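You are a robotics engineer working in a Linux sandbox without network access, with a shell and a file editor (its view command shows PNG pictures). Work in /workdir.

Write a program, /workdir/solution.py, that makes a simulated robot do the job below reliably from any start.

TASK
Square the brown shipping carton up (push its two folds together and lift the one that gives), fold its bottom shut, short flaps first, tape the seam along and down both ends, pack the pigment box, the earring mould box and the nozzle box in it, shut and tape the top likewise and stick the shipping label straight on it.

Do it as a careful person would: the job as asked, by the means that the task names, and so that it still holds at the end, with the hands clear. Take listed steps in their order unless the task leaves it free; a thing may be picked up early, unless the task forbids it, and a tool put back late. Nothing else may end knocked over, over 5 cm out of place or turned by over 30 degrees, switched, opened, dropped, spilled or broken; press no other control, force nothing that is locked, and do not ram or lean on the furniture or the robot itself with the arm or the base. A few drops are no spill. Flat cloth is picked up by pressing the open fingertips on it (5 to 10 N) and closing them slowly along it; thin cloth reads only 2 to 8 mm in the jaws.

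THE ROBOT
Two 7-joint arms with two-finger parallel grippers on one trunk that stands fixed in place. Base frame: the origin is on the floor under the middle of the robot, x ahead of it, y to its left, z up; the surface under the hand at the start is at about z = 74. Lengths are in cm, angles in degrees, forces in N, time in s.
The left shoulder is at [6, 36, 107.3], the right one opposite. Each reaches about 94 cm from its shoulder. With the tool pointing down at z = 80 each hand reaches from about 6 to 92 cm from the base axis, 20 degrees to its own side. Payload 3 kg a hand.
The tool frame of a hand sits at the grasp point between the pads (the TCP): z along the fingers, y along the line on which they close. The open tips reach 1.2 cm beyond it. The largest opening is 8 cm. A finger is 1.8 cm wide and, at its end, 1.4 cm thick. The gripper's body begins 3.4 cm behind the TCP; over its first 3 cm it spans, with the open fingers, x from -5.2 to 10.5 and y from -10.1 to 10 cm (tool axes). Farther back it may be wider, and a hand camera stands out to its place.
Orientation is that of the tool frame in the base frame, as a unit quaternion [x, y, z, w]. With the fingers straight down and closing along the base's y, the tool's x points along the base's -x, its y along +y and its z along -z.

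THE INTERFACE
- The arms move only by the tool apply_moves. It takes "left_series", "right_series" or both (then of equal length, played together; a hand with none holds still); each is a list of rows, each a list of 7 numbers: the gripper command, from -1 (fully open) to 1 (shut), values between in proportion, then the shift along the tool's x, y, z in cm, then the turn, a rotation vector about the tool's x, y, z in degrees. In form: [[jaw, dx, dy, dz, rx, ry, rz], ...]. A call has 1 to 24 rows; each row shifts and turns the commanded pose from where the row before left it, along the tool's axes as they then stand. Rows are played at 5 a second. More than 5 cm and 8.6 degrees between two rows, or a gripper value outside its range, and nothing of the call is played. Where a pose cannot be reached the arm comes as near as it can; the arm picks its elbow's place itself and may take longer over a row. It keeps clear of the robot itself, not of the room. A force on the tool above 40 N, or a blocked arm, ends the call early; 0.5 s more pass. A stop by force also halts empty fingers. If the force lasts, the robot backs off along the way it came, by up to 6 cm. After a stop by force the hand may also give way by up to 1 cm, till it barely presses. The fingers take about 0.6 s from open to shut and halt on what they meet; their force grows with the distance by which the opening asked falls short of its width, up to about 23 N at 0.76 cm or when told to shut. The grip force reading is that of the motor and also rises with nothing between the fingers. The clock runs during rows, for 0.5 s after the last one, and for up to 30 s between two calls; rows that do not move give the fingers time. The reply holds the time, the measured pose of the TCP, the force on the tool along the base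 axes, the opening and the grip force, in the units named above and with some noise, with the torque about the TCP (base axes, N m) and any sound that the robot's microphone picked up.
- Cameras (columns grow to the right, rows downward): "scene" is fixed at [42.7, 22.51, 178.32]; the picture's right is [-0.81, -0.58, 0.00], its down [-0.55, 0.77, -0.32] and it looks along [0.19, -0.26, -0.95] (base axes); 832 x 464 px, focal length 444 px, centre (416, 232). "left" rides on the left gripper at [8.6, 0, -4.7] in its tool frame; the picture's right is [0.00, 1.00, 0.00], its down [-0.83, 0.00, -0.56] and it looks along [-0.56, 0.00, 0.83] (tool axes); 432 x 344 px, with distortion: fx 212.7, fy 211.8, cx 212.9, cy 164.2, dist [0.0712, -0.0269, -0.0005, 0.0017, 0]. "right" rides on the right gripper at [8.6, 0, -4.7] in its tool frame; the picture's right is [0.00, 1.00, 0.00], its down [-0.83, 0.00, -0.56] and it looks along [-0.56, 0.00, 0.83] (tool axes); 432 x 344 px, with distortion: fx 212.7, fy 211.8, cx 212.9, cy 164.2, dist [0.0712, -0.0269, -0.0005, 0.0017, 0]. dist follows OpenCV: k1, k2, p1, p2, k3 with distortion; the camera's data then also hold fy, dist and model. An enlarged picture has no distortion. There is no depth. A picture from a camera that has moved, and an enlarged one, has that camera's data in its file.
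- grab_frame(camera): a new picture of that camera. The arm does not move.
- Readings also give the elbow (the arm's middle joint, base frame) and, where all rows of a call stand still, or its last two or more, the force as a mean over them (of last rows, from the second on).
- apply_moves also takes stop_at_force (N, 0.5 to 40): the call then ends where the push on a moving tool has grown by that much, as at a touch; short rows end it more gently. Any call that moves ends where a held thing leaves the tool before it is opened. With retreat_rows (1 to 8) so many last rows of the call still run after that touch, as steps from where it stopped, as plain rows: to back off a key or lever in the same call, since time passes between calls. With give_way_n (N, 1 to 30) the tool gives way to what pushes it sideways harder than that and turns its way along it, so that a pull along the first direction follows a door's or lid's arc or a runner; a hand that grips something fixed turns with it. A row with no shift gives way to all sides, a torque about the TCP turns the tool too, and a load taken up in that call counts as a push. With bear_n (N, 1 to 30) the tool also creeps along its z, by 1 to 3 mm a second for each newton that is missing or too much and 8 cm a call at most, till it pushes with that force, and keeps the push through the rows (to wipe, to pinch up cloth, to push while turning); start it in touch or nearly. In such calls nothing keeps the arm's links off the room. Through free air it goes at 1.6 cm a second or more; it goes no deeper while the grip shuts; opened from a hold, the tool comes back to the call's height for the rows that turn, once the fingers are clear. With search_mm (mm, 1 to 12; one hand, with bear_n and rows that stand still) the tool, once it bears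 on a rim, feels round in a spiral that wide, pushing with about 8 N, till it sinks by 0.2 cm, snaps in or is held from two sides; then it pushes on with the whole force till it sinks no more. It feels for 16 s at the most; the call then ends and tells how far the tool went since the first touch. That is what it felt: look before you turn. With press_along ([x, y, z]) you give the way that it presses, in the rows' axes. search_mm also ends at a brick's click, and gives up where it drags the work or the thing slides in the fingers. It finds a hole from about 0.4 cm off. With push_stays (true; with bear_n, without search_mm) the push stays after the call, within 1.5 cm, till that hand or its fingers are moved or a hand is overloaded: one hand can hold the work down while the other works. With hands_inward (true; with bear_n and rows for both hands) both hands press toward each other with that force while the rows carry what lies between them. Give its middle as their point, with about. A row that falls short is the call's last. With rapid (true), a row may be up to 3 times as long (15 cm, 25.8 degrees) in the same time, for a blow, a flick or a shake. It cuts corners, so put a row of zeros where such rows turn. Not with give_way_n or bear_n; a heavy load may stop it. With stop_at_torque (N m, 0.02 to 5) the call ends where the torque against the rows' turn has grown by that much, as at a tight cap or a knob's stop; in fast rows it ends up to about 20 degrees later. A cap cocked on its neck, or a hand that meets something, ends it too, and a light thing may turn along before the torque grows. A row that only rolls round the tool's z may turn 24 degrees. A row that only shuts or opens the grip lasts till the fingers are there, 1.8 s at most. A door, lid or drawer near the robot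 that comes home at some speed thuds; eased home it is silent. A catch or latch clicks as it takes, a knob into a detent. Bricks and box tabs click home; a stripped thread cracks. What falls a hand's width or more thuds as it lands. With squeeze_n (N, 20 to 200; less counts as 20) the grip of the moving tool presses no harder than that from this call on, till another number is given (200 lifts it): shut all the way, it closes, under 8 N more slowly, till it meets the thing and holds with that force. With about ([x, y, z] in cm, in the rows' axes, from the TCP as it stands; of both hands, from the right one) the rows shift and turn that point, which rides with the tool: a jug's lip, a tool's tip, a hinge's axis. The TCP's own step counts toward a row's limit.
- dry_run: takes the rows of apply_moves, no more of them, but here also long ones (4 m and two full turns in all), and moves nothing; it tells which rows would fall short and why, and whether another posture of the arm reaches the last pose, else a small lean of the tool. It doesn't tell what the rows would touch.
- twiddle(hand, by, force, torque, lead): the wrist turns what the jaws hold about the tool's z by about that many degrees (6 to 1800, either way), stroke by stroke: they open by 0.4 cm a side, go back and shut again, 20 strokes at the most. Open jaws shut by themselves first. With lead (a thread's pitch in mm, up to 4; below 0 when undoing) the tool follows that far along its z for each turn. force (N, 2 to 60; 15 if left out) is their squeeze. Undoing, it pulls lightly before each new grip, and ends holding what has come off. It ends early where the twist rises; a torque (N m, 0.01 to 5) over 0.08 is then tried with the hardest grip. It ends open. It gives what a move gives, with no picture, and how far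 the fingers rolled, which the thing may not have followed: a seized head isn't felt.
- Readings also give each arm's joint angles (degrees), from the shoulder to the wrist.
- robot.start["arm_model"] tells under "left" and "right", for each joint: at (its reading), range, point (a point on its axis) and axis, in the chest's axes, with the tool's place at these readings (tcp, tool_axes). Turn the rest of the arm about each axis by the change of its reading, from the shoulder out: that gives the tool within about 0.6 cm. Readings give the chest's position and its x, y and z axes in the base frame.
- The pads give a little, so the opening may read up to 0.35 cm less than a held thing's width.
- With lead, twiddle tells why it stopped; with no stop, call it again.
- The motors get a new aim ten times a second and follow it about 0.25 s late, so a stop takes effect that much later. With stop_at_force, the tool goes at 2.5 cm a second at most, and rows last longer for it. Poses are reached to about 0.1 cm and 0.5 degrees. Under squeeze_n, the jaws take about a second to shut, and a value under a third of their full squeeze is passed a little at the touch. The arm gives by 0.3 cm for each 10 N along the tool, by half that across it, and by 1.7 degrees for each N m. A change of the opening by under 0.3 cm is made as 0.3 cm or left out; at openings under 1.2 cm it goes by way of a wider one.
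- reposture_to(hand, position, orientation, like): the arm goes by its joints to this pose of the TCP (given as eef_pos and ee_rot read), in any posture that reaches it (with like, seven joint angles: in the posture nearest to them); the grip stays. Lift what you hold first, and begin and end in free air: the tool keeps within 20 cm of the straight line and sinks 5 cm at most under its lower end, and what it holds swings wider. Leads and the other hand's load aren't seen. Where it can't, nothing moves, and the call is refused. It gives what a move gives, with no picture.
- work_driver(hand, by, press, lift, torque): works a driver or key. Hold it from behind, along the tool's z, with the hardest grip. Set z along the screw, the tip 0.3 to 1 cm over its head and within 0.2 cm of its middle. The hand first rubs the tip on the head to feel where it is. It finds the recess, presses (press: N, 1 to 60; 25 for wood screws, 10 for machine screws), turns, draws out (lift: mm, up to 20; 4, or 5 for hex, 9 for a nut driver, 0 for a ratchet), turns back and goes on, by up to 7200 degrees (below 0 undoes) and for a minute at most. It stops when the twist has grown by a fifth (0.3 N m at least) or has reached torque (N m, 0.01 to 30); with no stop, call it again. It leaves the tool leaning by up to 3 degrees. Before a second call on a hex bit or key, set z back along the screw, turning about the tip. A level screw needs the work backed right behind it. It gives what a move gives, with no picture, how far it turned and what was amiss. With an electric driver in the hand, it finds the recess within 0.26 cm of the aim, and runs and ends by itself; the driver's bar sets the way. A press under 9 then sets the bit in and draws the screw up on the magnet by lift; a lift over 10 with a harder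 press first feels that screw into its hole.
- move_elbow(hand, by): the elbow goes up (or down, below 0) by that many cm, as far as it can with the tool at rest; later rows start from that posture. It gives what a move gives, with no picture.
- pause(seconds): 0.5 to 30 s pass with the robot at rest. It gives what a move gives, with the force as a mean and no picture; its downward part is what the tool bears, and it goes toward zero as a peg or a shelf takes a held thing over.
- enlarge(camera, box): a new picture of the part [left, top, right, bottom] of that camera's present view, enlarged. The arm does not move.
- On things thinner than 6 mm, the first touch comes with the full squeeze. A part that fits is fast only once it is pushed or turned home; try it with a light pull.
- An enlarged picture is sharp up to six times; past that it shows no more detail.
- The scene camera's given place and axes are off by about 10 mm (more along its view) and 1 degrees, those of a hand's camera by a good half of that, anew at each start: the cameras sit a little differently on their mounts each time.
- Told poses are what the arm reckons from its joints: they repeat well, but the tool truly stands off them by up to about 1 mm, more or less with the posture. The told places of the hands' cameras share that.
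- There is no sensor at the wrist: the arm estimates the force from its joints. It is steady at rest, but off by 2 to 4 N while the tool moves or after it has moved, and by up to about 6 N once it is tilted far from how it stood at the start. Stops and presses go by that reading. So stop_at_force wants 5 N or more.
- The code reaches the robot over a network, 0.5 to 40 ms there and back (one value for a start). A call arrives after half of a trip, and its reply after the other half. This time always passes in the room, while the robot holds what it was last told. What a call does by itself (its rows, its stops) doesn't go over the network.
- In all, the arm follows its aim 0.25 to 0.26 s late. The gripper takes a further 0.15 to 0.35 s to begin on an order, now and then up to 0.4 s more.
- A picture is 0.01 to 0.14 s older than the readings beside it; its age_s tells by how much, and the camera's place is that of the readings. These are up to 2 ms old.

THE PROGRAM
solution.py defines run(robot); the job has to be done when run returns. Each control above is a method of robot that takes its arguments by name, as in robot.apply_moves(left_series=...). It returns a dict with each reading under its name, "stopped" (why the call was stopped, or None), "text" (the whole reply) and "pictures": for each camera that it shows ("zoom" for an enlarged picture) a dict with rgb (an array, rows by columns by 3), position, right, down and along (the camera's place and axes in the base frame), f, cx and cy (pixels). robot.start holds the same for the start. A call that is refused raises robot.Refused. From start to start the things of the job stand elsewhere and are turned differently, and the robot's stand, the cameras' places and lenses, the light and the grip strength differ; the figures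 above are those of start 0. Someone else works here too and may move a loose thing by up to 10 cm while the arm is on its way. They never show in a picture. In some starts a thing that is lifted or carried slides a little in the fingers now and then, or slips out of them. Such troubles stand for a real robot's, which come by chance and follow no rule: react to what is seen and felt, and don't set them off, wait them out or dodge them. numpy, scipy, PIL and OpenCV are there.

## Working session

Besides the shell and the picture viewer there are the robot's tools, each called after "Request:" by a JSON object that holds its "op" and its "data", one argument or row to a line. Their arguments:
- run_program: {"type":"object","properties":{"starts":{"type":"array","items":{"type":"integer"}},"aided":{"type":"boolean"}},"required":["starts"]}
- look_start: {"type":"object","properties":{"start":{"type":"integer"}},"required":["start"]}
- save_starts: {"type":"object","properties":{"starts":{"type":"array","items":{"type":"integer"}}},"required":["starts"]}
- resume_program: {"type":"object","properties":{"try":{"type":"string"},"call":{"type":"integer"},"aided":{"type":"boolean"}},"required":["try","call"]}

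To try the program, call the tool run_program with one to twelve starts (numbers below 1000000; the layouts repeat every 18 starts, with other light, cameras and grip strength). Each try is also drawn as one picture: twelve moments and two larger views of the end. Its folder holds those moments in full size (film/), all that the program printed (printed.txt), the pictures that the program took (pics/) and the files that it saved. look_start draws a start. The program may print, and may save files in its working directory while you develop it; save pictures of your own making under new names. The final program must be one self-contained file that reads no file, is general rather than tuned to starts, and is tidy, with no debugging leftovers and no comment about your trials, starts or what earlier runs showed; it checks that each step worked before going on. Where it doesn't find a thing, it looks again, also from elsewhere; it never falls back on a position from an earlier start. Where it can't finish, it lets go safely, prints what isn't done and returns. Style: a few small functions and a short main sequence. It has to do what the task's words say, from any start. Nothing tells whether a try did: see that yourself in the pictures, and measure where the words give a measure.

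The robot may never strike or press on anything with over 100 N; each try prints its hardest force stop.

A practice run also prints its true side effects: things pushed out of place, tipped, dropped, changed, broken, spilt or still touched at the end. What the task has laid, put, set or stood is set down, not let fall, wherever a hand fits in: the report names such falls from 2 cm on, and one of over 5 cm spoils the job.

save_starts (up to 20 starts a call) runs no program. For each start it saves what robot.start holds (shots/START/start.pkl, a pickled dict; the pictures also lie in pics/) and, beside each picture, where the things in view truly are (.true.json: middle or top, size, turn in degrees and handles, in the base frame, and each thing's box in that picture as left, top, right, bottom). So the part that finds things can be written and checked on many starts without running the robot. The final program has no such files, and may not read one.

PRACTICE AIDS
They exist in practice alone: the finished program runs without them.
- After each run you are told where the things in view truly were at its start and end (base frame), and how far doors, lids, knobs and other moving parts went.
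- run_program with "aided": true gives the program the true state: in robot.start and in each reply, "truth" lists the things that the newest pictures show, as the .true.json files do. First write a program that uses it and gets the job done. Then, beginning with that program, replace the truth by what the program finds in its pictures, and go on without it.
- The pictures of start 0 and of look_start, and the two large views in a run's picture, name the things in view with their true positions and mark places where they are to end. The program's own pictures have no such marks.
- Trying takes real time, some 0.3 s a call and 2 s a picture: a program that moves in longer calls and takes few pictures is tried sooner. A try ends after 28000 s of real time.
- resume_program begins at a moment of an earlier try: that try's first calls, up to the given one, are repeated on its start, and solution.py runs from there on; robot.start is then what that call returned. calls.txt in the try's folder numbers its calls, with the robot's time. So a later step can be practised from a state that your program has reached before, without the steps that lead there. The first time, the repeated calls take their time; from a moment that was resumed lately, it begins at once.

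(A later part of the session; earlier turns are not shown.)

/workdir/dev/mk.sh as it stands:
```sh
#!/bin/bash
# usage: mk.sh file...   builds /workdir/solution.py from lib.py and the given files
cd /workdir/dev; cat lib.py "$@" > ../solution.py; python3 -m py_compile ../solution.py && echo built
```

```bash
cd /workdir; ls; ls src dev; cat src/mk.sh; cat src/10_geometry.py
```

```text
__pycache__
dev
pics
runs
shots
solution.py
src
start0
dev:
c1.py
e1.py
e10.py
e11.py
e12.py
e13.py
e14.py
e15.py
e16.py
e17.py
e18.py
e19.py
e2.py
e20.py
e21.py
e22.py
e23.py
e24.py
e25.py
e3.py
e4.py
e5.py
e6.py
e7.py
e8.py
e9.py
f1.py
fake.py
g1.py
gunlib.py
ikstudy.py
kin.py
l1.py
layouts.py
lays.py
lib.py
mk.sh
mont.py
p1.py
plan.py
st2.py
st3.py
st4.py
st5.py
steps.py
t1.py
v1.py
vt.py
wall.py

src:
10_geometry.py
20_motion.py
30_vision.py
mk.sh
#!/bin/bash
# mk.sh [extra dev files]: builds ../solution.py
cd /workdir/src; cat [0-9]*.py > ../solution.py; for f in "$@"; do cat ../dev/$f >> ../solution.py; done; python3 -m py_compile ../solution.py && wc -l ../solution.py
"""Squares up, folds, tapes, packs and labels a shipping carton with two arms.

Lengths are in cm and angles in degrees. The scene camera tells roughly where things are; the
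hand cameras, calibrated on the flat carton, measure them by fitting models to their outlines.
"""
import itertools
import re
from collections import namedtuple

import cv2
import numpy as np
from scipy.spatial import cKDTree
from scipy.spatial.transform import Rotation

X, Y, Z = np.eye(3)
TABLE = 74.0
HANDS = ('left', 'right')
SHOULDER = {'left': np.array([6, 36, 107.3]), 'right': np.array([6, -36, 107.3])}
CAMERA = np.array([8.6, 0, -4.7])       # in the tool frame, as are the next two
TIP = np.array([0, 0, 1.2])
TIP_EDGE = np.array([-0.9, 0, 1.2])
SAFE = TABLE + 33                       # hands travel at this height

LONG, SHORT, FLAP, CARD = 20.0, 14.0, 7.1, 0.36
HALF_WALL = 5.05                        # of a long wall; the short ones are one card lower at each end

Pose = namedtuple('Pose', 'at axes gap')


class Trouble(Exception):
    """A step did not go as planned."""


def require(condition, complaint):
    if not condition:
        raise Trouble(complaint)


# ---------------------------------------------------------------------------------- geometry

def sin(angle):
    return np.sin(np.radians(angle))


def cos(angle):
    return np.cos(np.radians(angle))


def unit(vector):
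    return vector / max(np.linalg.norm(vector), 1e-9)


def heading(angle):
    return np.array([cos(angle), sin(angle), 0])


def bearing(vector):
    return np.degrees(np.arctan2(vector[1], vector[0]))


def turned(vector):
    """The rotation matrix of a rotation vector."""
    return Rotation.from_rotvec(vector, degrees=True).as_matrix()


def turn_of(matrix):
    return Rotation.from_matrix(matrix).as_rotvec(degrees=True)


def frame(z, x):
    z = unit(z)
    x = unit(x - z * (x @ z))
    return np.column_stack([x, np.cross(z, x), z])


def leaning(side, angle=0):
    """Tool axes pointing down, with the camera on the given side and the wrist leaning that way."""
    return frame(-cos(angle) * Z - sin(angle) * side, side)


def touching(point, axes, gap, tip=TIP):
    return Pose(point - axes @ tip, axes, gap)


def shifted(pose, by):
    return pose._replace(at=pose.at + by)


def block(low, high, origin=np.zeros(3), axes=np.eye(3)):
    return origin + np.array(list(itertools.product(*zip(low, high)))) @ np.array(axes)


def disc(x, y, radius, low, high):
    return np.array([[x, y, z] + radius * heading(a) for z in (low, high) for a in range(0, 360, 15)])


def arm_spheres(hand, pose):
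    """Centres and radii of spheres round the hand and forearm, and the wrist's distance from the shoulder."""
    parts = [(0, side * (pose.gap / 2 + 0.7), z, 1.0) for side in (1, -1) for z in (0.3, -1, -2.3)]
    parts += [(0, y, z, 2.5) for y in (-7.8, -4, 0, 4, 7.8) for z in (-5.8, -8.5)]
    parts += [(9, 0, -6.9, 2.5), (5, 0, -9, 2), (-4, 0, -6.4, 2.2)] + [(0, 0, z, 5.2) for z in (-14, -19, -24)]
    parts = np.array(parts)
    wrist = pose.at - 20.7 * pose.axes[:, 2]
    wrist = wrist + 8.8 * frame(pose.axes[:, 2], SHOULDER[hand] - wrist)[:, 0]
    stretch = np.linalg.norm(SHOULDER[hand] - wrist)
    up, _, back = frame(SHOULDER[hand] - wrist, Z).T
    bend = np.arccos(min(1, (stretch ** 2 + 39.3 ** 2 - 32.7 ** 2) / (2 * 39.3 * stretch)))
    forearm = wrist + np.outer([0, 7, 14, 21, 28], np.cos(bend) * back + np.sin(bend) * up)
    return np.vstack([pose.at + parts[:, :3] @ pose.axes.T, forearm]), np.r_[parts[:, 3], [6] * 5], stretch


def point_cloud(things):
    return cKDTree([a + part * (b - a) for thing in things for solid in thing.solids()
                    for a, b in itertools.combinations(solid[::max(1, len(solid) // 16)], 2)
                    for part in np.linspace(0, 1, 13)])


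def margin(poses, cloud):
    """The least room that these poses (hand: list) leave to the cloud and to the limit of the arm's reach."""
    least = np.inf
    for hand in poses:
        for pose in poses[hand]:
            centres, radii, stretch = arm_spheres(hand, pose)
            least = min(least, 71.2 - stretch, np.min(cloud.query(centres)[0] - radii))
    return least
```

```bash
cd /workdir; cat src/20_motion.py; cat src/30_vision.py
```

```text
# ------------------------------------------------------------------------------------ motion

def blend(hand, first, last):
    """Tool axes as a function of the part of the way, never twisting through the wrist's dead zone."""
    if max(first[2, 2], last[2, 2]) > -0.6:
        return lambda part: first @ turned(part * turn_of(first.T @ last))

    def attitude(axes):
        lean = unit(np.cross(-Z, axes[:, 2])) * np.degrees(np.arccos(min(1, -axes[2, 2])))
        least = -95 if hand == 'left' else 72
        return lean + Z * ((bearing(turned(-lean) @ axes[:, 0]) - least) % 360 + least)

    def axes_at(part, start=attitude(first), end=attitude(last)):
        now = start + part * (end - start)
        return turned(now * [1, 1, 0]) @ leaning(heading(now[2]))
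    return axes_at


class Arms:
    """Moves the hands through poses in the base frame and keeps the latest readings."""

    def __init__(self, robot):
        self.robot, self.readings, self.sounds = robot, robot.start, []
        self.aim = {hand: self.pose(hand) for hand in HANDS}

    def pose(self, hand):
        axes = Rotation.from_quat(self.readings[hand + '_ee_rot']).as_matrix()
        return Pose(np.array(self.readings[hand + '_eef_pos']), axes, self.readings[hand + '_finger_gap'])

    def force(self, hand):
        return np.array(self.readings[hand + '_ft_force'])

    def settle(self, *hands):
        """Take the measured pose as the one from which the next rows count."""
        for hand in hands:
            self.aim[hand] = self.pose(hand)._replace(gap=self.aim[hand].gap)

    def note(self, reply):
        self.readings = reply
        for line in re.findall('heard: (.*)', reply['text']):
            self.sounds += re.findall(r'\w+', line)

    def wait(self, seconds):
        self.note(self.robot.pause(seconds=seconds))

    def move(self, step=4.0, hold=0, left=None, right=None, **options):
        """Lead the hands in step through their poses; tells whether a touch (stop_at_force) ended it."""
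        ways = {hand: [self.aim[hand]] + ([way] if isinstance(way, Pose) else list(way))
                for hand, way in zip(HANDS, (left, right)) if way is not None}
        paths = {hand: [] for hand in ways}
        for i in range(1, max(map(len, ways.values()))):
            legs = {hand: (way[min(i - 1, len(way) - 1)], way[min(i, len(way) - 1)]) for hand, way in ways.items()}
            axes = {hand: blend(hand, a.axes, b.axes) for hand, (a, b) in legs.items()}
            swing = max(np.linalg.norm(turn_of(at(part).T @ at(part + 0.1)))
                        for at in axes.values() for part in (0, 0.45, 0.9)) * 10
            length = max(np.linalg.norm(b.at - a.at) for a, b in legs.values())
            count = max(1, int(np.ceil(max(length / step, swing / 7.5) - 1e-6)))
            for hand, (a, b) in legs.items():
                paths[hand] += [Pose(a.at + part * (b.at - a.at), axes[hand](part), b.gap)
                                for part in np.arange(1, count + 1) / count]
        paths = {hand: path + path[-1:] * hold for hand, path in paths.items()}
        return any(self.play({hand: path[i:i + 24] for hand, path in paths.items()}, options)
                   for i in range(0, max(map(len, paths.values())), 24))

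    def play(self, paths, options):
        series = {}
        for hand, path in paths.items():
            series[hand + '_series'] = [
                [float(np.clip(1 - b.gap / 4, -1, 1)), *map(float, a.axes.T @ (b.at - a.at)),
                 *map(float, turn_of(a.axes.T @ b.axes))] for a, b in zip([self.aim[hand]] + path, path)]
        self.note(self.robot.apply_moves(**series, **options))
        self.aim.update({hand: path[-1] for hand, path in paths.items()})
        stopped = self.readings['stopped']
        short = [hand for hand in paths if hand + ' hand out of reach' in self.readings['text']]
        misses = [np.linalg.norm(self.pose(hand).at - self.aim[hand].at) for hand in short]
        self.settle(*(paths if stopped else short))
        require(max(misses, default=0) < 1, 'a hand could not get where it had to')
        require(not stopped or 'stop_at_force' in options, f'a move was stopped: {stopped}')
        return bool(stopped)

    def grip(self, hand, gap, **options):
        self.move(**{hand: self.aim[hand]._replace(gap=gap)}, hold=4, **options)
        return self.pose(hand).gap

    def rise(self, *hands):
        low = {hand: shifted(self.aim[hand], Z * (SAFE - self.aim[hand].at[2]))
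               for hand in hands if self.aim[hand].at[2] < SAFE - 3}
        if low:
            self.move(**low)

    def travel(self, **goals):
        """Go up, across and down to these poses."""
        self.rise(*goals)
        self.move(hold=1, **{hand: [shifted(pose, Z * max(0, SAFE - pose.at[2])), pose] for hand, pose in goals.items()})
        self.settle(*goals)

    def reposture(self, hand, pose):
        """Go to a pose in free air and arrive there with the elbow up."""
        try:
            self.note(self.robot.reposture_to(hand=hand, position=pose.at.tolist(), like=[0, 0, 0, 130, 0, 50, -45],
                                              orientation=Rotation.from_matrix(pose.axes).as_quat().tolist()))
            self.settle(hand)
        except self.robot.Refused:
            self.travel(**{hand: pose._replace(gap=self.aim[hand].gap)})


def both(pairs):
    """A list of (left, right) poses as the arguments of Arms.move."""
    return dict(zip(HANDS, map(list, zip(*pairs))))


def viewpoint(target, side, distance, slope):
    """The pose from which a hand's camera looks down at the target from that side."""
    return touching(target + distance * (cos(slope) * side + sin(slope) * Z), leaning(side, 56 - slope), 8, CAMERA)


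# ------------------------------------------------------------------------------------ vision

HUES = {'card': (31, 14, 0.24), 'yellow': (52, 10, 0.45), 'teal': (185, 28, 0.3),   # hue, its range, least saturation
        'red': (4, 14, 0.42), 'warm': (16, 26, 0.5)}


class View:
    """A picture without distortion or colour cast, its camera, and the part that the robot hides."""

    def __init__(self, picture, error, spheres):
        self.raw = np.array(picture['position']), np.column_stack([picture[key] for key in ('right', 'down', 'along')])
        self.focal = np.array([picture['f'], picture.get('fy', picture['f'])])
        self.middle = np.array([picture['cx'], picture['cy']])
        self.error, self.tints = error, {}
        lens = np.array([[self.focal[0], 0, self.middle[0]], [0, self.focal[1], self.middle[1]], [0, 0, 1]])
        image = np.dstack([picture['rgb'] / 255, np.ones(picture['rgb'].shape[:2])]).astype(np.float32)
        image = cv2.undistort(image, lens, np.array(picture.get('dist', np.zeros(5)), float))
        rgb, self.known = image[..., :3], image[..., 3] > 0.99
        rows, columns = np.indices(self.known.shape)
        rays = np.dstack([(columns - self.middle[0]) / self.focal[0], (rows - self.middle[1]) / self.focal[1], rows * 0 + 1])
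        rays /= np.linalg.norm(rays, axis=2, keepdims=True)
        for centre, radius in zip(self.local(spheres[0]), spheres[1] + 0.4):
            if np.linalg.norm(centre) > radius + 3:
                self.known &= rays @ centre < np.sqrt(centre @ centre - radius ** 2)
        grey = rgb[self.known & (rgb.min(2) > 0.8 * rgb.max(2)) & (rgb.min(2) > 0.25) & (rgb.max(2) < 0.98)]
        white = np.median(grey, 0) if len(grey) > 500 else np.full(3, 0.6)
        self.rgb = (rgb / white).astype(np.float32)

    def eye(self, error=None):
        """The camera's place and axes, given the error of its mount (a shift and a turn)."""
        error = self.error if error is None else error
        return self.raw[0] + self.raw[1] @ error[:3], self.raw[1] @ turned(error[3:])

    def local(self, points, error=None):
        place, axes = self.eye(error)
        return (points - place) @ axes

    def project(self, points, error=None):
        local = self.local(points, error)
        return local[..., :2] / np.maximum(local[..., 2:], 1) * self.focal + self.middle

    def sample(self, colour, pixels):
        """How far each of these pixels has the colour (0 to 1), or NaN where that can't be seen."""
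        if colour not in self.tints:
            hue, saturation, value = np.moveaxis(cv2.cvtColor(self.rgb, cv2.COLOR_RGB2HSV), 2, 0)
            if colour in HUES:
                middle, span, least = HUES[colour]
                tint = np.clip((saturation * value / (value + 0.05) - least) / 0.16 + 0.5, 0, 1)
                tint *= np.clip((span - abs((hue - middle + 180) % 360 - 180)) / 5, 0, 1)
            else:
                tint = np.clip((value - 0.55) / 0.4, 0, 1) * (saturation < 0.25)
                tint = tint if colour == 'white' else np.clip((0.65 - value) / 0.2, 0, 1)
            self.tints[colour] = np.where(self.known, tint, np.nan).astype(np.float32)
        return cv2.remap(self.tints[colour], pixels.astype(np.float32), None, cv2.INTER_LINEAR,
                         borderMode=cv2.BORDER_CONSTANT, borderValue=np.nan)


class Thing:
    """A model made of convex parts. Its place is x, y and yaw, followed by the angles of its joints."""

    def __init__(self, name, colour, parts, joints=()):
        self.name, self.colour, self.parts = name, colour, parts
        self.place = np.array([0, 0, 0, *joints], float)

    @property
    def at(self):
        return np.array([*self.place[:2], TABLE])

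    @property
    def axes(self):
        return turned(self.place[2] * Z).T

    def solids(self, place=None):
        x, y, yaw, *joints = self.place if place is None else place
        axes = turned(yaw * Z).T
        return [part @ axes + [x, y, TABLE] for part in self.parts(*joints)]


def outline(shapes):
    """Points on the outline of a union of convex shapes, as weights of their corners, and the normals there."""
    corners, hulls, weights, normals, first = np.vstack(shapes), [], [], [], 0
    for shape in shapes:
        hull = first + cv2.convexHull(shape.astype(np.float32), returnPoints=False)[:, 0]
        first += len(shape)
        sides = corners[np.roll(hull, -1)] - corners[hull]
        outward = np.array([unit(side[::-1] * [1, -1]) for side in sides])
        hulls.append((outward, np.sum(outward * corners[hull], 1)))
        for a, b, side, normal in zip(hull, np.roll(hull, -1), sides, outward):
            count = min(int(np.linalg.norm(side) / 4 + 0.5), 60)
            parts = np.zeros((count, len(corners)))
            parts[:, b] = (np.arange(count) + 0.5) / max(count, 1)
            parts[:, a] = 1 - parts[:, b]
            weights.append(parts)
            normals.append(np.tile(normal, (count, 1)))
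    weights, normals = np.vstack(weights), np.vstack(normals)
    beyond = [weights @ corners + away * normals for away in (0.5, 3)]
    free = np.all([np.max(points @ outward.T - limits, 1) > 0 for outward, limits in hulls for points in beyond], 0)
    return weights[free], normals[free]


def edge_offsets(view, colour, points, normals, reach):
    """How far along each normal the colour ends (NaN where it doesn't), and which points can be seen at all."""
    steps = np.arange(-reach - 2, reach + 3)
    profile = view.sample(colour, points[:, None] + steps[:, None] * normals[:, None])
    drop = np.nan_to_num(profile[:, :-4] + profile[:, 1:-3] - profile[:, 3:-1] - profile[:, 4:]) / 2
    best = np.argmax(np.where(drop > 0.5, drop - 0.4 * abs(steps[2:-2]) / reach, -1), 1)
    around = np.take_along_axis(profile, best[:, None] + np.arange(5), 1)
    level = (around - around[:, 4:]) / np.maximum(around[:, :1] - around[:, 4:], 0.3)
    offsets = steps[best] + np.clip(level, 0, 1).sum(1) - 0.5
    found = np.take_along_axis(drop, best[:, None], 1)[:, 0] > 0.5
    return np.where(found, offsets, np.nan), np.isfinite(profile[:, reach:reach + 5]).all(1)


def fit(views, colour, shapes, start, spread):
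    """Adjust parameters until shapes(parameters, view) has the outline seen; gives them and the part that fits."""
    values, spread = np.array(start, float), np.array(spread, float)
    for reach in (18, 14, 10, 7, 4, 3, 3):
        slopes, misses = [np.zeros((0, len(values)))], [np.zeros(0)]
        for view in views:
            drawn = shapes(values, view)
            corners, (weights, normals) = np.vstack(drawn), outline(drawn)
            if len(weights):
                offsets, visible = edge_offsets(view, colour, weights @ corners, normals, reach)
                moves = [np.vstack(shapes(values + nudge, view)) - corners for nudge in np.diag(spread / 100)]
                slopes.append(100 * np.transpose([np.sum(weights @ move * normals, 1) for move in moves])[visible])
                misses.append(offsets[visible])
        slopes, misses = np.vstack(slopes), np.concatenate(misses)
        quality = np.sum(abs(misses) < 1.5) / max(len(misses), 25)
        slopes, misses = slopes[np.isfinite(misses)], misses[np.isfinite(misses)]
        change = np.zeros(len(values))
        for scale in np.geomspace(reach, max(0.8, reach / 5), 6):
            weighted = slopes.T / (1 + ((misses - slopes @ change) / scale) ** 2) ** 2
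            change = np.linalg.solve(weighted @ slopes + 4 * np.eye(len(values)),
                                     weighted @ misses - 4 * (values - start) / spread)
        values = values + change * spread
    return values, quality


def search(thing, views, guess, within, turns):
    """The place near the guess where the thing's outline best frames its colour, and how well (0 to 1)."""
    cell, level = 0.5, np.mean(np.vstack(thing.solids())[:, 2])
    half = int((within + 30) / cell)
    steps = cell * np.stack(np.meshgrid(*[np.arange(-half, half + 1)] * 2), -1)
    plane = np.dstack([steps + guess[:2], np.full(steps.shape[:2], level)])
    seen = [np.nan_to_num(view.sample(thing.colour, view.project(plane)), nan=0.2) for view in views]
    best, best_score = guess, 0
    for turn in turns:
        place, scores = guess + turn * np.eye(len(guess))[2], 0
        for view, image in zip(views, seen):
            eye, inside = view.eye()[0], np.zeros((141, 141), np.uint8)
            for solid in thing.solids(place):
                shadow = eye + (solid - eye) * (eye[2] - level) / np.maximum(eye[2] - solid[:, 2:], 1)
                cv2.fillConvexPoly(inside, cv2.convexHull(np.int32((shadow[:, :2] - guess[:2]) / cell + 70.5)), 1)
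            ring = cv2.dilate(inside, np.ones((9, 9))) - inside
            scores += cv2.filter2D(image, -1, inside / inside.sum() - ring / max(ring.sum(), 1)) / len(views)
        scores[np.linalg.norm(steps, axis=2) > within] = 0
        if scores.max() > best_score:
            best, best_score = place, scores.max()
            best[:2] += steps[np.unravel_index(scores.argmax(), scores.shape)]
    return best, best_score


def locate(thing, views, within=13, turns=range(-42, 43, 7)):
    """Measure the thing's place anew, near where it was or should be; tells whether it was found."""
    def shapes(place, view):
        return [view.project(solid) for solid in thing.solids(place)]
    guess = search(thing, views, thing.place, within, turns)[0]
    guess = search(thing, views, guess, 4, (-4, 0, 4))[0]
    spread = [3, 3, 10] + [15] * (len(guess) - 3)
    place, quality = max((fit(views, thing.colour, shapes, start, spread) for start in (thing.place, guess)),
                         key=lambda result: result[1])
    if quality > 0.5:
        thing.place = place
    return quality > 0.5


def mount_errors(carton, views):
    """The errors of both hand cameras' mounts, from views (hand: list) of the flat carton."""
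    def shapes(values, view):
        error = values[3:9] if view in views['left'] else values[9:]
        return [view.project(solid, error) for solid in carton.solids([*values[:3], *carton.place[3:]])]
    values, quality = fit(views['left'] + views['right'], 'card', shapes, np.r_[carton.place[:3], np.zeros(12)],
                          [3, 3, 5] + [1] * 12)
    require(quality > 0.75, 'the views of the flat carton disagree')
    return {'left': values[3:9], 'right': values[9:]}


# -------------------------------------------------------------------------------- the things

def tube(skew, flaps, other_end):
    """The carton's panels about its middle. Flaps (right, far, left, near) stand at 0 and are shut at 90."""
    ends = np.array([[-1, -1], [1, -1], [1, 1], [-1, 1]]) @ np.array([LONG / 2 * X, SHORT / 2 * heading(skew)])
    panels = []
    for start, end, flap, half in zip(ends, np.roll(ends, -1, 0), flaps, [HALF_WALL, HALF_WALL - CARD] * 2):
        width, along = np.linalg.norm(end - start), unit(end - start)
        out = np.cross(along, Z)
        panels.append(block((0, 0, -half), (width, CARD, half), start, (along, out, Z)))
        for up, angle in ((Z, flap), (-Z, other_end)):
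            axes = along, cos(angle) * up - sin(angle) * out, sin(angle) * up + cos(angle) * out
            panels.append(block((0.3, 0, -CARD / 2), (width - 0.3, FLAP, CARD / 2), start + CARD / 2 * out + half * up, axes))
    return panels


def lying_carton(skew):
    """About the middle of the wall that it lies on, with x toward the fold that lifts."""
    middle = [SHORT / 2 * cos(skew), 0, CARD + SHORT / 2 * sin(skew)]
    return [panel @ np.array([X, Z, -Y]) + middle for panel in tube(skew, [0] * 4, 0)]


def carton_on_flaps(skew, *flaps):
    return [panel + (HALF_WALL + 7.05) * Z for panel in tube(skew, flaps, 0)]


def carton_on_bottom(skew, *flaps):
    return [panel + (HALF_WALL + CARD / 2) * Z for panel in tube(skew, flaps, 90)]


def tape_gun():
    """Handle and roll of the gun, lying on its side with its nose along x."""
    return [block((-15.3, -2.85, 1.5), (-1, -0.85, 4.3)), disc(3.4, 0.75, 5.5, 0.5, 5.3)]


def cuboid(length, width, top, bottom=0):
    return lambda: [block((-length / 2, -width / 2, bottom), (length / 2, width / 2, top))]
```

```bash
cd /workdir; cat dev/v1.py; cat dev/steps.py; cat dev/t1.py; cat dev/p1.py
```

```text
import pickle
def run(robot):
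    arms = Arms(robot); out = []
    def snap(cam):
        r = robot.grab_frame(camera=cam); out.append((cam, r['pictures'][cam], {h: tuple(arms.pose(h)) for h in HANDS}, r['truth'])); return r
    park = {h: Pose(np.array([32, 52 * sg, 108.]), leaning(-X), 8) for h, sg in zip(HANDS, (1, -1))}
    arms.move(**park); T = {t['name']: t for t in snap('scene')['truth']}
    c = T['brown shipping carton']; F = np.array(c['centre']) + 7 * heading(c['yaw']); F[2] = TABLE
    for h in HANDS:
        b = bearing(SHOULDER[h] - F); far = np.linalg.norm((SHOULDER[h] - F)[:2])
        for d, dist, slope in ((-60, 38, 56), (0, 30, 62), (60, 38, 50)):
            p = viewpoint(F, heading(b + d), dist, slope)
            print(h, d, round(arm_spheres(h, p)[2], 1), end='; ')
            try: arms.move(**{h: p}, hold=2)
            except Trouble: print(arms.readings['text'][-300:])
            snap(h)
        arms.move(**{h: park[h]})
    pickle.dump(out, open('views.pkl', 'wb'))
HANDS = ('left', 'right')
LONG, SHORT, HIGH, FLAP, CARD = 20.0, 14.0, 10.1, 7.0, 0.36
def sync(b):
    for h in HANDS: b.aim[h] = b.pose(h)
def sind(a): return np.sin(np.radians(a))
def cosd(a): return np.cos(np.radians(a))
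def square_up(b, c, u, shift=12.0, over=135):
    v = np.cross(Z, u); FORK = 3.0
    def left(du, z=.38, tilt=6):
        R = turn(v, -tilt) @ frame(-Z, x=-u)
        return c + (du - 10) * u + z * Z - R @ [-.9, 0, 1.2], R, jaw_for(5.5)
    def right(f, push=0, s=0, dz=0):
        R = turn(v, np.interp(f, [60, 78], [15, 0])) @ frame(-Z, x=-v)
        tip = c + (10 + s - push + 14 * cosd(f)) * u + (CARD + dz + 14 * sind(f)) * Z
        return tip - R @ [0, -FORK / 2, 1.2], R, jaw_for(FORK)
    def log(tag):
        T = b.truth
        if 'carton left wall' not in T or getattr(b.r, 'fake', 0): return
        print(tag, 'FR %.1f %.1f FL %.1f %.1f' % (b.force('right')@u, b.force('right')[2], b.force('left')@u, b.force('left')[2]), 'LW', T['carton left wall']['now'], 'tilt', T['carton']['tilt'], 'u %.1f v %.1f' % ((T['carton']['centre'] - c) @ u, (T['carton']['centre'] - c) @ v), T['carton']['yaw'], 'gap', b.gap('right'), 'err', *[np.round(np.linalg.norm(b.pose(h)[0]-b.aim[h][0]),2) for h in HANDS])
    b.tag('square')
    b.move(left=[left(-1.2, 12), left(-1.2, 2)], right=[right(2, -1, dz=12), right(2, -1, dz=1.5)])
    b.move(left=[left(-1, .6), left(-.3, .6), left(-.2), left(.65)], right=[right(2, -1), right(2, -.3), right(2, -.2), right(2, .75)], step=.6, hold=1); log('push'); b.shot()
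    b.move(left=[left(.65), left(.6)], right=[right(8, .75), right(15, .65)], step=.4, hold=2); log('15')
    def both(f):
        s = shift * np.clip((f - 25) / 30, 0, 1); k = np.interp(f, [15, 30, 50], [.55, .3, .25])
        t = np.interp(f, [15, 25, 52, 62], [6, 3, 3, 13]); z = np.interp(f, [15, 25], [.19, .35]) + 1.8 * sind(t)
        face = lambda h: ((h - CARD) * cosd(f) - CARD) / sind(f)
        tip = k + np.interp(f, [45, 55], [0, 1]) * face(z)
        block = face(z + 5.9 * cosd(t) + 4.3 * sind(t)) + 5.9 * sind(t) - 4.3 * cosd(t) + .1
        return left(s + min(tip, block), z, t), right(f, k, s, np.interp(f, [15, 40, 70, 85], [0, .1, .1, -.1]))
    for fs in ([20, 25, 30], [35, 40, 45], [50, 55], [60, 65, 70], [75, 80], [85, 90], [95, 100]):
        L, R = zip(*map(both, fs)); b.move(left=list(L), right=list(R), step=1.2, hold=2); log(fs[-1])
    b.shot()
    b.move(left=[left(shift - 6, 5, 13), left(shift - 9, 16, 13)], step=3, hold=1); log('left off')
    for fs in ([105, 110, 115, 120], np.linspace(125, over, 5)):
        b.move(right=[right(f, .25, shift, np.interp(f, [100, 130], [-.1, .25])) for f in fs], step=1.2, hold=2); log(fs[-1])
    b.move(right=right(over, .25, shift, 0)); b.note(b.r.pause(seconds=5))
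    b.move(right=[right(f, .25, shift, np.interp(f, [90, 115, 130], [1, .4, .3])) for f in np.linspace(over, 90, 9)], step=1.5, hold=1); log('back')
    b.move(right=right(90, 0, shift, 6), step=1.5, hold=2); log('off')

def clamp_poses(mid, n, half, d, lean=14, gap=5.5):
    """both hands' fingertips on the two walls at mid -+ half n; the hands point d degrees below the level direction Z x n"""
    out = {}
    for h, sg in (('left', 1), ('right', -1)):
        R = frame(cosd(lean) * sg * n + sind(lean) * (cosd(d) * np.cross(Z, n) - sind(d) * Z), x=-sg * n)
        out[h] = (mid - sg * half * n - R @ [-.9, 0, 1.2], R, jaw_for(gap))
    return out
def both_hands(ways): return {h: [w[h] for w in ways] for h in HANDS}
def tip_over(b, m0, n0, m1, n1, half, d0, d1, air):
    b.tag('clamp')
    b.move(**both_hands([clamp_poses(m0 + 14 * Z, n0, half + 5, 80, 50), clamp_poses(m0 + 4 * Z, n0, half + 2, d0), clamp_poses(m0, n0, half + 2, d0)]))
    k = half - .45
    b.move(**both_hands([clamp_poses(m0, n0, k, d0)]), step=.6, hold=2); b.show('clamped'); angles(b, shot=True)
    b.tag('flip')
    a0, a1 = (np.degrees(np.arctan2(n[1], n[0])) for n in (n0, n1))
    up0, up1 = m0 * [1, 1, 0] + air * Z, m1 * [1, 1, 0] + air * Z
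    ways = [clamp_poses(up0, n0, k, d0)] + [clamp_poses(up0 + (up1 - up0) * f, heading(a0 + (a1 - a0) * f), k, d0 + (d1 - d0) * f) for f in np.linspace(0, 1, 19)[1:]]
    b.move(**both_hands(ways), step=2, hold=2); b.show('flipped'); angles(b, shot=True)
    b.move(**both_hands([clamp_poses(m1, n1, k, d1)]), step=1.2, hold=2); b.show('down'); angles(b)
    b.move(**both_hands([clamp_poses(m1, n1, half + .5, d1)]), step=.4)
    b.move(**both_hands([clamp_poses(m1, n1, half + 3, d1), clamp_poses(m1 + 18 * Z, n1, half + 10, 90, 70)])); angles(b, shot=True)
def swing(b, W0, s0, W1, s1, high):
    """pinch the upright long flap on the side s0 and bring the carton round"""
    b.tag('swing')
    a0, a1 = (np.degrees(np.arctan2(n[1], n[0])) for n in (s0, s1))
    def at(f, dz=0, jaw=1):
        s = heading(a0 + (a1 - a0) * f); return W0 + (W1 - W0) * f + (SHORT + CARD) / 2 * s + (high - 1.6 + dz) * Z, frame(-Z, y=-s), jaw
    b.move(right=[at(0, 7, 0), at(0, 0, 0)]); b.grip('right', 1); b.show('pinched', ['right']); angles(b)
    b.move(right=[at(f, .3) for f in np.linspace(0, 1, 12)] + [at(1)], step=1.5, hold=2); angles(b)
    b.grip('right', 0); b.move(right=at(1, 6, 0)); angles(b, shot=True)
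def fold(b, hinge, inward, R, to, gap):
    """press on the free edge of an upright flap with the inner finger and take it over; past level the outer finger goes on"""
    side = np.sign(R[:, 1] @ inward); j = jaw_for(gap); r = gap + 1.4
    def at(a, dz=0):
        if a <= 90: tip = hinge + (FLAP * sind(a) - CARD * cosd(a) - .4 * sind(a)) * inward + (FLAP * cosd(a) + CARD * sind(a) + dz) * Z
        else: r0 = FLAP - .4 - r - .7; tip = hinge + (r0 * sind(a) - CARD * cosd(a) + r + .7) * inward + (r0 * cosd(a) + CARD * sind(a) + dz) * Z
        return tip - R @ [0, side * r / 2, 1.2], R, j
    b.move(right=[at(0, 5), at(0, .8)]); b.move(right=at(0, -.2), step=.4, hold=2); b.show('edge', ['right']); angles(b)
    for As in (range(10, 31, 10), range(40, 91, 10), range(100, to + 1, 5)):
        if len(As): b.move(right=[at(a, np.interp(a, [10, 60], [-.2, 0])) for a in As], step=1.3, hold=2); b.show(As[-1], ['right']); angles(b)
    b.move(right=[at(a, 1) for a in range(to, 39, -10)] + [at(40, 6)], step=2); angles(b, shot=True)
def clamp(mid, n, half, d, lean=None, gap=5.5):
    out = {}; D = cosd(d) * np.cross(Z, n) - sind(d) * Z; L = 14 * sind(d) if lean is None else lean
    for h, sg in (('left', 1), ('right', -1)):
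        R = frame(cosd(L) * sg * n + sind(L) * D, x=cosd(L) * D - sind(L) * sg * n)
        out[h] = (mid - sg * (half + .9 * abs(sind(L))) * n - 1.2 * R[:, 2], R, jaw_for(gap))
    return out
def turn_over(b, W, n, high=11.4):
    half = 7.36; k = half - .45; sync(b)
    b.move(**both_hands([clamp(W + 26 * Z, n, half + 8, 150, 45), clamp(W + 22 * Z, n, half + 3, 90, 20), clamp(W + high * Z, n, half + 1.5, 90)]), hold=1); b.show('open'); print(b.joints('left'), b.joints('right'))
    b.move(**both_hands([clamp(W + high * Z, n, k, 90)]), step=.6, hold=2); b.show('clamped'); angles(b, shot=True)
    b.move(**both_hands([clamp(W + 19 * Z, n, k, 90)] + [clamp(W + 19 * Z, n, k, d) for d in range(96, 181, 6)]), step=2, hold=2); b.show('half'); angles(b, shot=True)
    b.move(**both_hands([clamp(W + 19 * Z, n, k, d) for d in range(186, 271, 6)]), step=2, hold=2); b.show('flipped'); angles(b, shot=True); print(b.joints('left'), b.joints('right'))
    low = W + (17.5 - high + .1) * Z
    b.move(**both_hands([clamp(low + 2 * Z, n, k, 270)]), step=2); b.move(**both_hands([clamp(low, n, k, 270)]), step=.6, hold=2); b.show('down'); angles(b, shot=True)
    b.move(**both_hands([clamp(low, n, half + .5, 270)]), step=.4)
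    b.move(**both_hands([clamp(low, n, half + 2, 270), clamp(W + 24 * Z, n, half + 4, 270), clamp(W + 28 * Z, n, half + 10, 200, -20)])); angles(b, shot=True)
def take_box(b, h, box, pitch=20, deep=.8, near=180):
    c = np.array(box['centre']); L, w, hh = box['size']; x = heading(box['yaw']); x *= np.sign(x @ heading(near)); j = jaw_for(w + 2.4)
    R = frame(-Z * cosd(pitch) - x * sind(pitch), x=x)
    p = c + (L / 2 - 1.5) * x * (pitch > 0) + (hh / 2 - deep) * Z - 1.2 * R[:, 2]
    sync(b); b.move(**{h: [(p * [1, 1, 0] + (TABLE + 26) * Z, R, j), (p + 3 * Z, R, j)]}); b.move(**{h: (p, R, j)}, step=1, hold=1)
    b.grip(h, 1, rows=6, squeeze_n=20); b.show('box', [h]); b.move(**{h: (p * [1, 1, 0] + (TABLE + 28) * Z, R)})
def flare(b, W, s, to=75):
    def at(a, r=5.2, back=0):
        out = {}
        for h, o in (('left', s), ('right', -s)):
            R = frame(-Z * cosd(12) - o * sind(12), x=o)
            out[h] = (W + (7 + r * sind(a) - back) * o + (10.3 + r * cosd(a)) * Z - R @ [.9, 0, 1.2], R, 1)
        return out
    sync(b); b.move(**both_hands([at(0, 15, -3), at(0, 10, 1), at(0, 5.2, 1)]), step=3, hold=1); b.show('in'); angles(b, shot=True)
    for As in ([0, 10, 20, 30], [40, 50, 60], [70, to]):
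        b.move(**both_hands([at(a) for a in As]), step=1, hold=2); b.show(As[-1]); angles(b)
    b.note(b.r.pause(seconds=2))
    b.move(**both_hands([at(a, 5.2, .5) for a in (60, 45, 30, 15)] + [at(10, 15)]), step=2); angles(b, shot=True)
```

```bash
cd /workdir; cat dev/c1.py; cat dev/g1.py; cat dev/l1.py; cat dev/e24.py
```

```text
def lean_in(o, deg): return frame(-Z * cosd(deg) - o * sind(deg), x=o)
def fold_short2(b, hinge, inward, R):
    def at(a, dz=0): return edge(hinge, inward, a) - .3 * inward + (dz + 1.2) * Z, R, 1
    sync(b); b.move(right=[at(0, 5), at(0, .8)]); b.move(right=at(0, -.1), step=.4, hold=1); b.show('edge', ['right'])
    b.move(right=[at(a, np.interp(a, [10, 60], [-.15, 0])) for a in [4, 8, 12, 16, 20, 24, 30, 36, 42, 50, 60, 70, 80, 90]] + [(hinge + 6.3 * inward - .6 * Z, R)], step=1.3, hold=1)
    b.show('crease', ['right']); b.note(b.r.pause(seconds=5)); angles(b)
    b.move(right=[at(90, .3), at(75, .5), at(60, 1), at(60, 10)], step=2); angles(b, shot=True)
def push_pose(W, o, rim, a, r=4.8, off=0, dt=0):
    """fingertip on the outer face of the long flap on side o, at flap angle a"""
    R = lean_in(o, np.interp(a, [50, 90], [50, 30])); out = cosd(a) * o + sind(a) * Z
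    return W + rim * Z + 7 * o + r * (cosd(a) * Z - sind(a) * o) + (CARD + off) * out + dt - R @ [0, 0, 1.2] + .9 * abs(R[:, 0] @ out) * out, R, 1
def close_long(b, W, t, s, rim, a0):
    RR = lean_in(-s, 5)
    def hold(h): return W + (rim + h) * Z - 3.0 * s - 1.2 * RR[:, 2], RR, -1
    L = lambda a, **k: push_pose(W, s, rim, a, dt=-3 * t, **k); Rr = lambda a, **k: push_pose(W, -s, rim, a, dt=3 * t, **k)
    def come(o, P): p = P(a0, off=1.5); return [(p[0] + 4 * o + 14 * Z, *p[1:]), (p[0] + 4 * o, *p[1:]), p]
    def over(P, As): return [P(a, off=np.interp(a, [60, 90], [-.2, -.9])) for a in As]
    sync(b)
    b.move(right=[hold(14), hold(8), hold(5)], left=come(s, L)); b.move(right=hold(-.8), step=.8, hold=2); b.show('held'); angles(b, shot=True)
    b.move(left=over(L, range(a0, 51, 10)), step=1.4, hold=1); b.show(50); angles(b, shot=True)
    b.move(right=[hold(12), come(-s, Rr)[0]]); angles(b)
    b.move(left=over(L, range(60, 91, 10)), step=1.3, hold=2); b.show(90); angles(b, shot=True)
    b.move(right=come(-s, Rr)[1:]); b.move(right=over(Rr, range(a0, 91, 10)), step=1.4, hold=2); b.show('both'); angles(b, shot=True)
    b.note(b.r.pause(seconds=8))
    b.move(left=[L(a, off=.5) for a in (80, 60, 40)] + [L(40, off=10)], right=[Rr(a, off=.5) for a in (80, 60, 40)] + [Rr(40, off=10)], step=2); angles(b, shot=True)
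def tape_seam(b, W, t, s, high, held):
    top = W + high * Z
    def G(dt, dz, psi): return gun_pose(held, top + dt * t + dz * Z, t, psi)
    def log(tag):
        p, Q = b.pose('right'); w = p + Q @ held[0] - top; F = b.force('right')
        print(tag, 'roller t,s,z', np.array([w @ t, w @ s, w[2]]), 'F', np.array([F @ t, F @ s, F[2]]), 'FL', b.force('left'))
    b.move(right=[G(-14, 10, 10), G(-13.5, -4.3, 10)], step=3, hold=2); log('before')
    R = lean_in(unit(s + t), 15); sync(b)
    def left(dt, ds, h, jaw=-.8): return top + (dt - 1.8) * t + ds * s + h * Z - 1.2 * R[:, 2], R, jaw
    b.move(left=[left(7, 10, 14), left(7, 0, 12), left(7, 0, 7)]); b.move(left=left(7, 0, -.9), step=.7, hold=2); b.show('pressed'); angles(b, shot=True)
    for d in (-12, -11.4, -11.1, -10.8): b.move(right=G(d, -4.3, 10), step=.5, hold=3); log(d)
    b.move(right=G(d, 0, 10), step=.5, hold=3); log('up')
    b.move(right=[G(-10.2 - .6 * cosd(a), .8 * sind(a) - .2, 10) for a in (30, 60, 90)] + [G(-6, .6, 10)], step=.5, hold=3); log('rim')
    Q = lean_in(s, 38)
    def side(ds, h): return top + ds * s + h * Z - Q @ [.9, 0, 1.2], Q, -.3
    b.move(left=[left(7, 0, 1)], step=1, hold=2); angles(b, 'left off', shot=True)
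    b.move(left=[left(10, 8, 6), side(14, 6), side(5.8, 3)]); b.move(left=side(5.8, -.7), step=.7, hold=2); b.show('side', ['left'])
    b.move(right=[G(-3, .6, 10), G(3, .6, 15), G(9.5, .6, 25)], step=1, hold=3); log('top')
    b.move(right=[G(10.2 + 1.0 * sind(a), .8 * cosd(a) - .2, 25 + a * .33) for a in (0, 30, 60, 90)], step=.5, deg=3, hold=3); log('rim')
    b.move(right=G(11.0, -8.2, 55), step=.7, hold=3); log('down')
    b.move(right=[G(11.0 + max(0, 41 - psi) * .04, -8.2, psi) for psi in (48, 42, 36, 30)], deg=2, hold=3); log('cut')
    b.move(right=[G(13.5, -8.2, 30), G(16, 3, 24)], step=1, hold=3); log('up')
    b.move(left=[side(6, 3), side(20, 15), ([45, 50, 110], DOWN)]); angles(b, shot=True)
def put_gun(b, held, g, a):
    A = np.column_stack([a, np.cross(Z, a), Z]); R = A @ held[1].T; p = g + A @ ROLLER - R @ held[0]
    b.move(right=[(b.aim['right'][0] + 10 * Z, None), (p + 30 * Z, R), (p + 2 * Z, R)], deg=6)
    b.move(right=(p, R), step=.5, hold=2); b.show('down', ['right']); b.grip('right', 0); b.move(right=[(p + 30 * Z, R), ([45, -50, 110], DOWN)])
def gun_frame(droop): return np.column_stack([[-cosd(droop), 0, sind(droop)], Y, [-sind(droop), 0, -cosd(droop)]])
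ROLLER = np.array([14.15, -5.05, 0.0]); GRIP = np.array([-4.2, -1.85, 0])
def take_gun(b, g, a, droop=17, h='right'):
    A = np.column_stack([a, np.cross(Z, a), Z]); R = A @ gun_frame(droop).T; p = g + A @ GRIP
    sync(b); b.move(right=[(p + 30 * Z, R, 0), (p + 3 * Z, R, 0)]); b.move(right=(p, R, 0), step=1, hold=1); b.grip(h, 1); b.show('gripped', [h])
    b.move(right=(p + 30 * Z, R), step=3)
def gun_true(b):
    b.shot('right'); b.shot(); t = b.truth['red tape gun']; p, R = b.pose('right')
    cen = R.T @ (np.array(t['centre']) - p); d = cen - R.T @ (np.array(t['handles'][0]) - p)
    c = Y * np.sign(d[1]); a = unit(d - c * (d @ c)); G = np.column_stack([a, c, np.cross(a, c)])
    print('gun in tool', cen + G @ ROLLER, 'droop', np.degrees(np.arctan2(a[2], -a[0])).round(1))
    return cen + G @ ROLLER, G
def gun_pose(held, p, t, psi):
    roller, G = held
    a = -(cosd(psi) * Z + sind(psi) * t); n = np.cross(Z, t)
    R = np.column_stack([a, np.cross(n, a), n]) @ G.T
    return p - R @ roller, R
def tape_truth(b): print('   tape:', [t for t in b.last_truth if 'tape' in t['name'] and 'gun' not in t['name']])
def look_at(b, h, P, half):
    pic = b.shot(h); x, y = project(pic, P); H, Wd = pic['rgb'].shape[:2]
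    x = np.clip(x, half, Wd - half); y = np.clip(y, half * .8, H - half * .8)
    return b.zoom(h, [x - half, y - half * .8, x + half, y + half * .8])
def label_hand(tip, d, pitch, jaw):
    R = frame(d * cosd(pitch) - Z * sind(pitch), x=np.cross(Z, d)); return tip - 1.2 * R[:, 2], R, jaw
def ltruth(b, tag):
    if tag != "up14": return
    b.shot(); b.shot('left'); print(tag, b.truth['shipping label'], 'gap', b.gap('left'), 'F', b.force('left'))
def take_label(b, L, d):
    tip = L - 3.4 * d; j = jaw_for(3.2); sync(b)
    b.move(left=[label_hand(tip - 6 * d + 20 * Z, d, 35, j), label_hand(tip - 4 * d + .4 * Z, d, 35, j)]); b.move(left=label_hand(tip, d, 35, j), step=1, hold=2); ltruth(b, 'at')
    b.grip('left', 1, rows=5); ltruth(b, 'shut')
    b.move(left=label_hand(tip - 1 * d + 2 * Z, d, 35, 1), step=.4, hold=2); ltruth(b, 'up2')
    b.move(left=label_hand(tip + 1 * d + 6 * Z, d, 35, 1), step=.6, hold=2); ltruth(b, 'up6')
    b.move(left=label_hand(tip + 1 * d + 14 * Z, d, 35, 1), step=1, hold=2); ltruth(b, 'up14'); look_at(b, 'left', tip + 4 * d + 12 * Z, 120)
def lay_label(b, W, t, high, pitch=50):
    """t: from the gripped end toward the free end"""
    top = W + high * Z; H = lambda dt, dz, p=pitch, jaw=1: label_hand(top + dt * t + dz * Z, t, p, jaw)
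    def log(tag):
        b.shot(); b.shot('left'); L = b.truth['shipping label']; print(tag, 'label t %.1f s %.1f' % ((L['centre'] - top) @ t, (L['centre'] - top) @ np.cross(Z, t)), L['yaw'], L['tilt'], np.array(L['foot_top_z']) - top[2], 'F', b.force('left'), b.gap('left')); angles(b)
    sync(b); b.move(left=[H(-2, 18, 35), H(-1.6, 8, 35)], hold=2); log('above')
    b.move(left=[H(-1.6, 5.5, 35), H(-2.4, 4, 40)], step=.6, hold=2); log('touch')
    b.move(left=[H(-2.9, 2.5, 45), H(-3.2, 1.5)], step=.5, hold=2); log('low')
    b.move(left=H(-3.2, 1.5, pitch, jaw_for(1.3)), hold=4); log('open')
    b.move(left=[H(-5, 1.9, pitch, jaw_for(1.3)), H(-8, 4, pitch, jaw_for(1.3))], step=.5, hold=2); log('away')
    b.move(left=[H(-8, 15), ([45, 50, 110], DOWN)]); log('parked'); look_at(b, 'scene', top, 70)
def run(robot):
    b = Bot(robot); T = b.truth; b.jaw['left'] = -.3; b.jaw['right'] = 1
    W, t, s = carton_true(b, 1); t, s = -t, -s; top = W + 17.45 * Z
    held = (np.array([-17.42, -3.28, 5.5]), gun_frame(17.6))
    def G(dt, dz, psi): return gun_pose(held, top + dt * t + dz * Z, t, psi)
    def log(tag):
        p, Q = b.pose('right'); w = p + Q @ held[0] - top; F = b.force('right')
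        print(tag, 'roller', np.array([w @ t, w[2]]), 'F', np.array([F @ t, F[2]]), 'gap', b.gap('right'), 'FL %.1f' % (b.force('left') @ t))
    log('start'); b.move(right=G(9.7, .8, 70), step=.5, deg=4, hold=3); log('tilted')
    for d, z in ((10.5, .9), (11.5, .6), (11.9, -.3), (11.9, -1.8), (11.4, -1.8), (11, -1.8), (11, -3), (11, -4), (11, -5), (11, -6)):
        b.move(right=G(d, z, 70), step=.3, hold=3); log((d, z))
        if b.force('right')[2] > 14: break
    for psi in (66, 62, 58, 54, 50, 46, 42, 38, 34):
        r = b.move(right=G(11.0, z, psi), deg=1.5, hold=3); log(psi)
        if 'snap' in r['text']: break
    b.move(right=[G(13.5, z, psi), G(16, 3, 30), G(5, 16, 15)], step=1.5, hold=3); sync(b)
    b.move(left=[(b.aim['left'][0] + 10 * Z + 10 * s, None)], right=(b.aim['right'][0] - 15 * Y, None))
    P = top + 10.4 * t - 4 * Z
    b.move(left=(*view_pose(P, -t * cosd(40) - Z * sind(40) - .6 * s, 25, np.cross(-Z, t)), -1), hold=2); look_at(b, 'left', P, 80)
```

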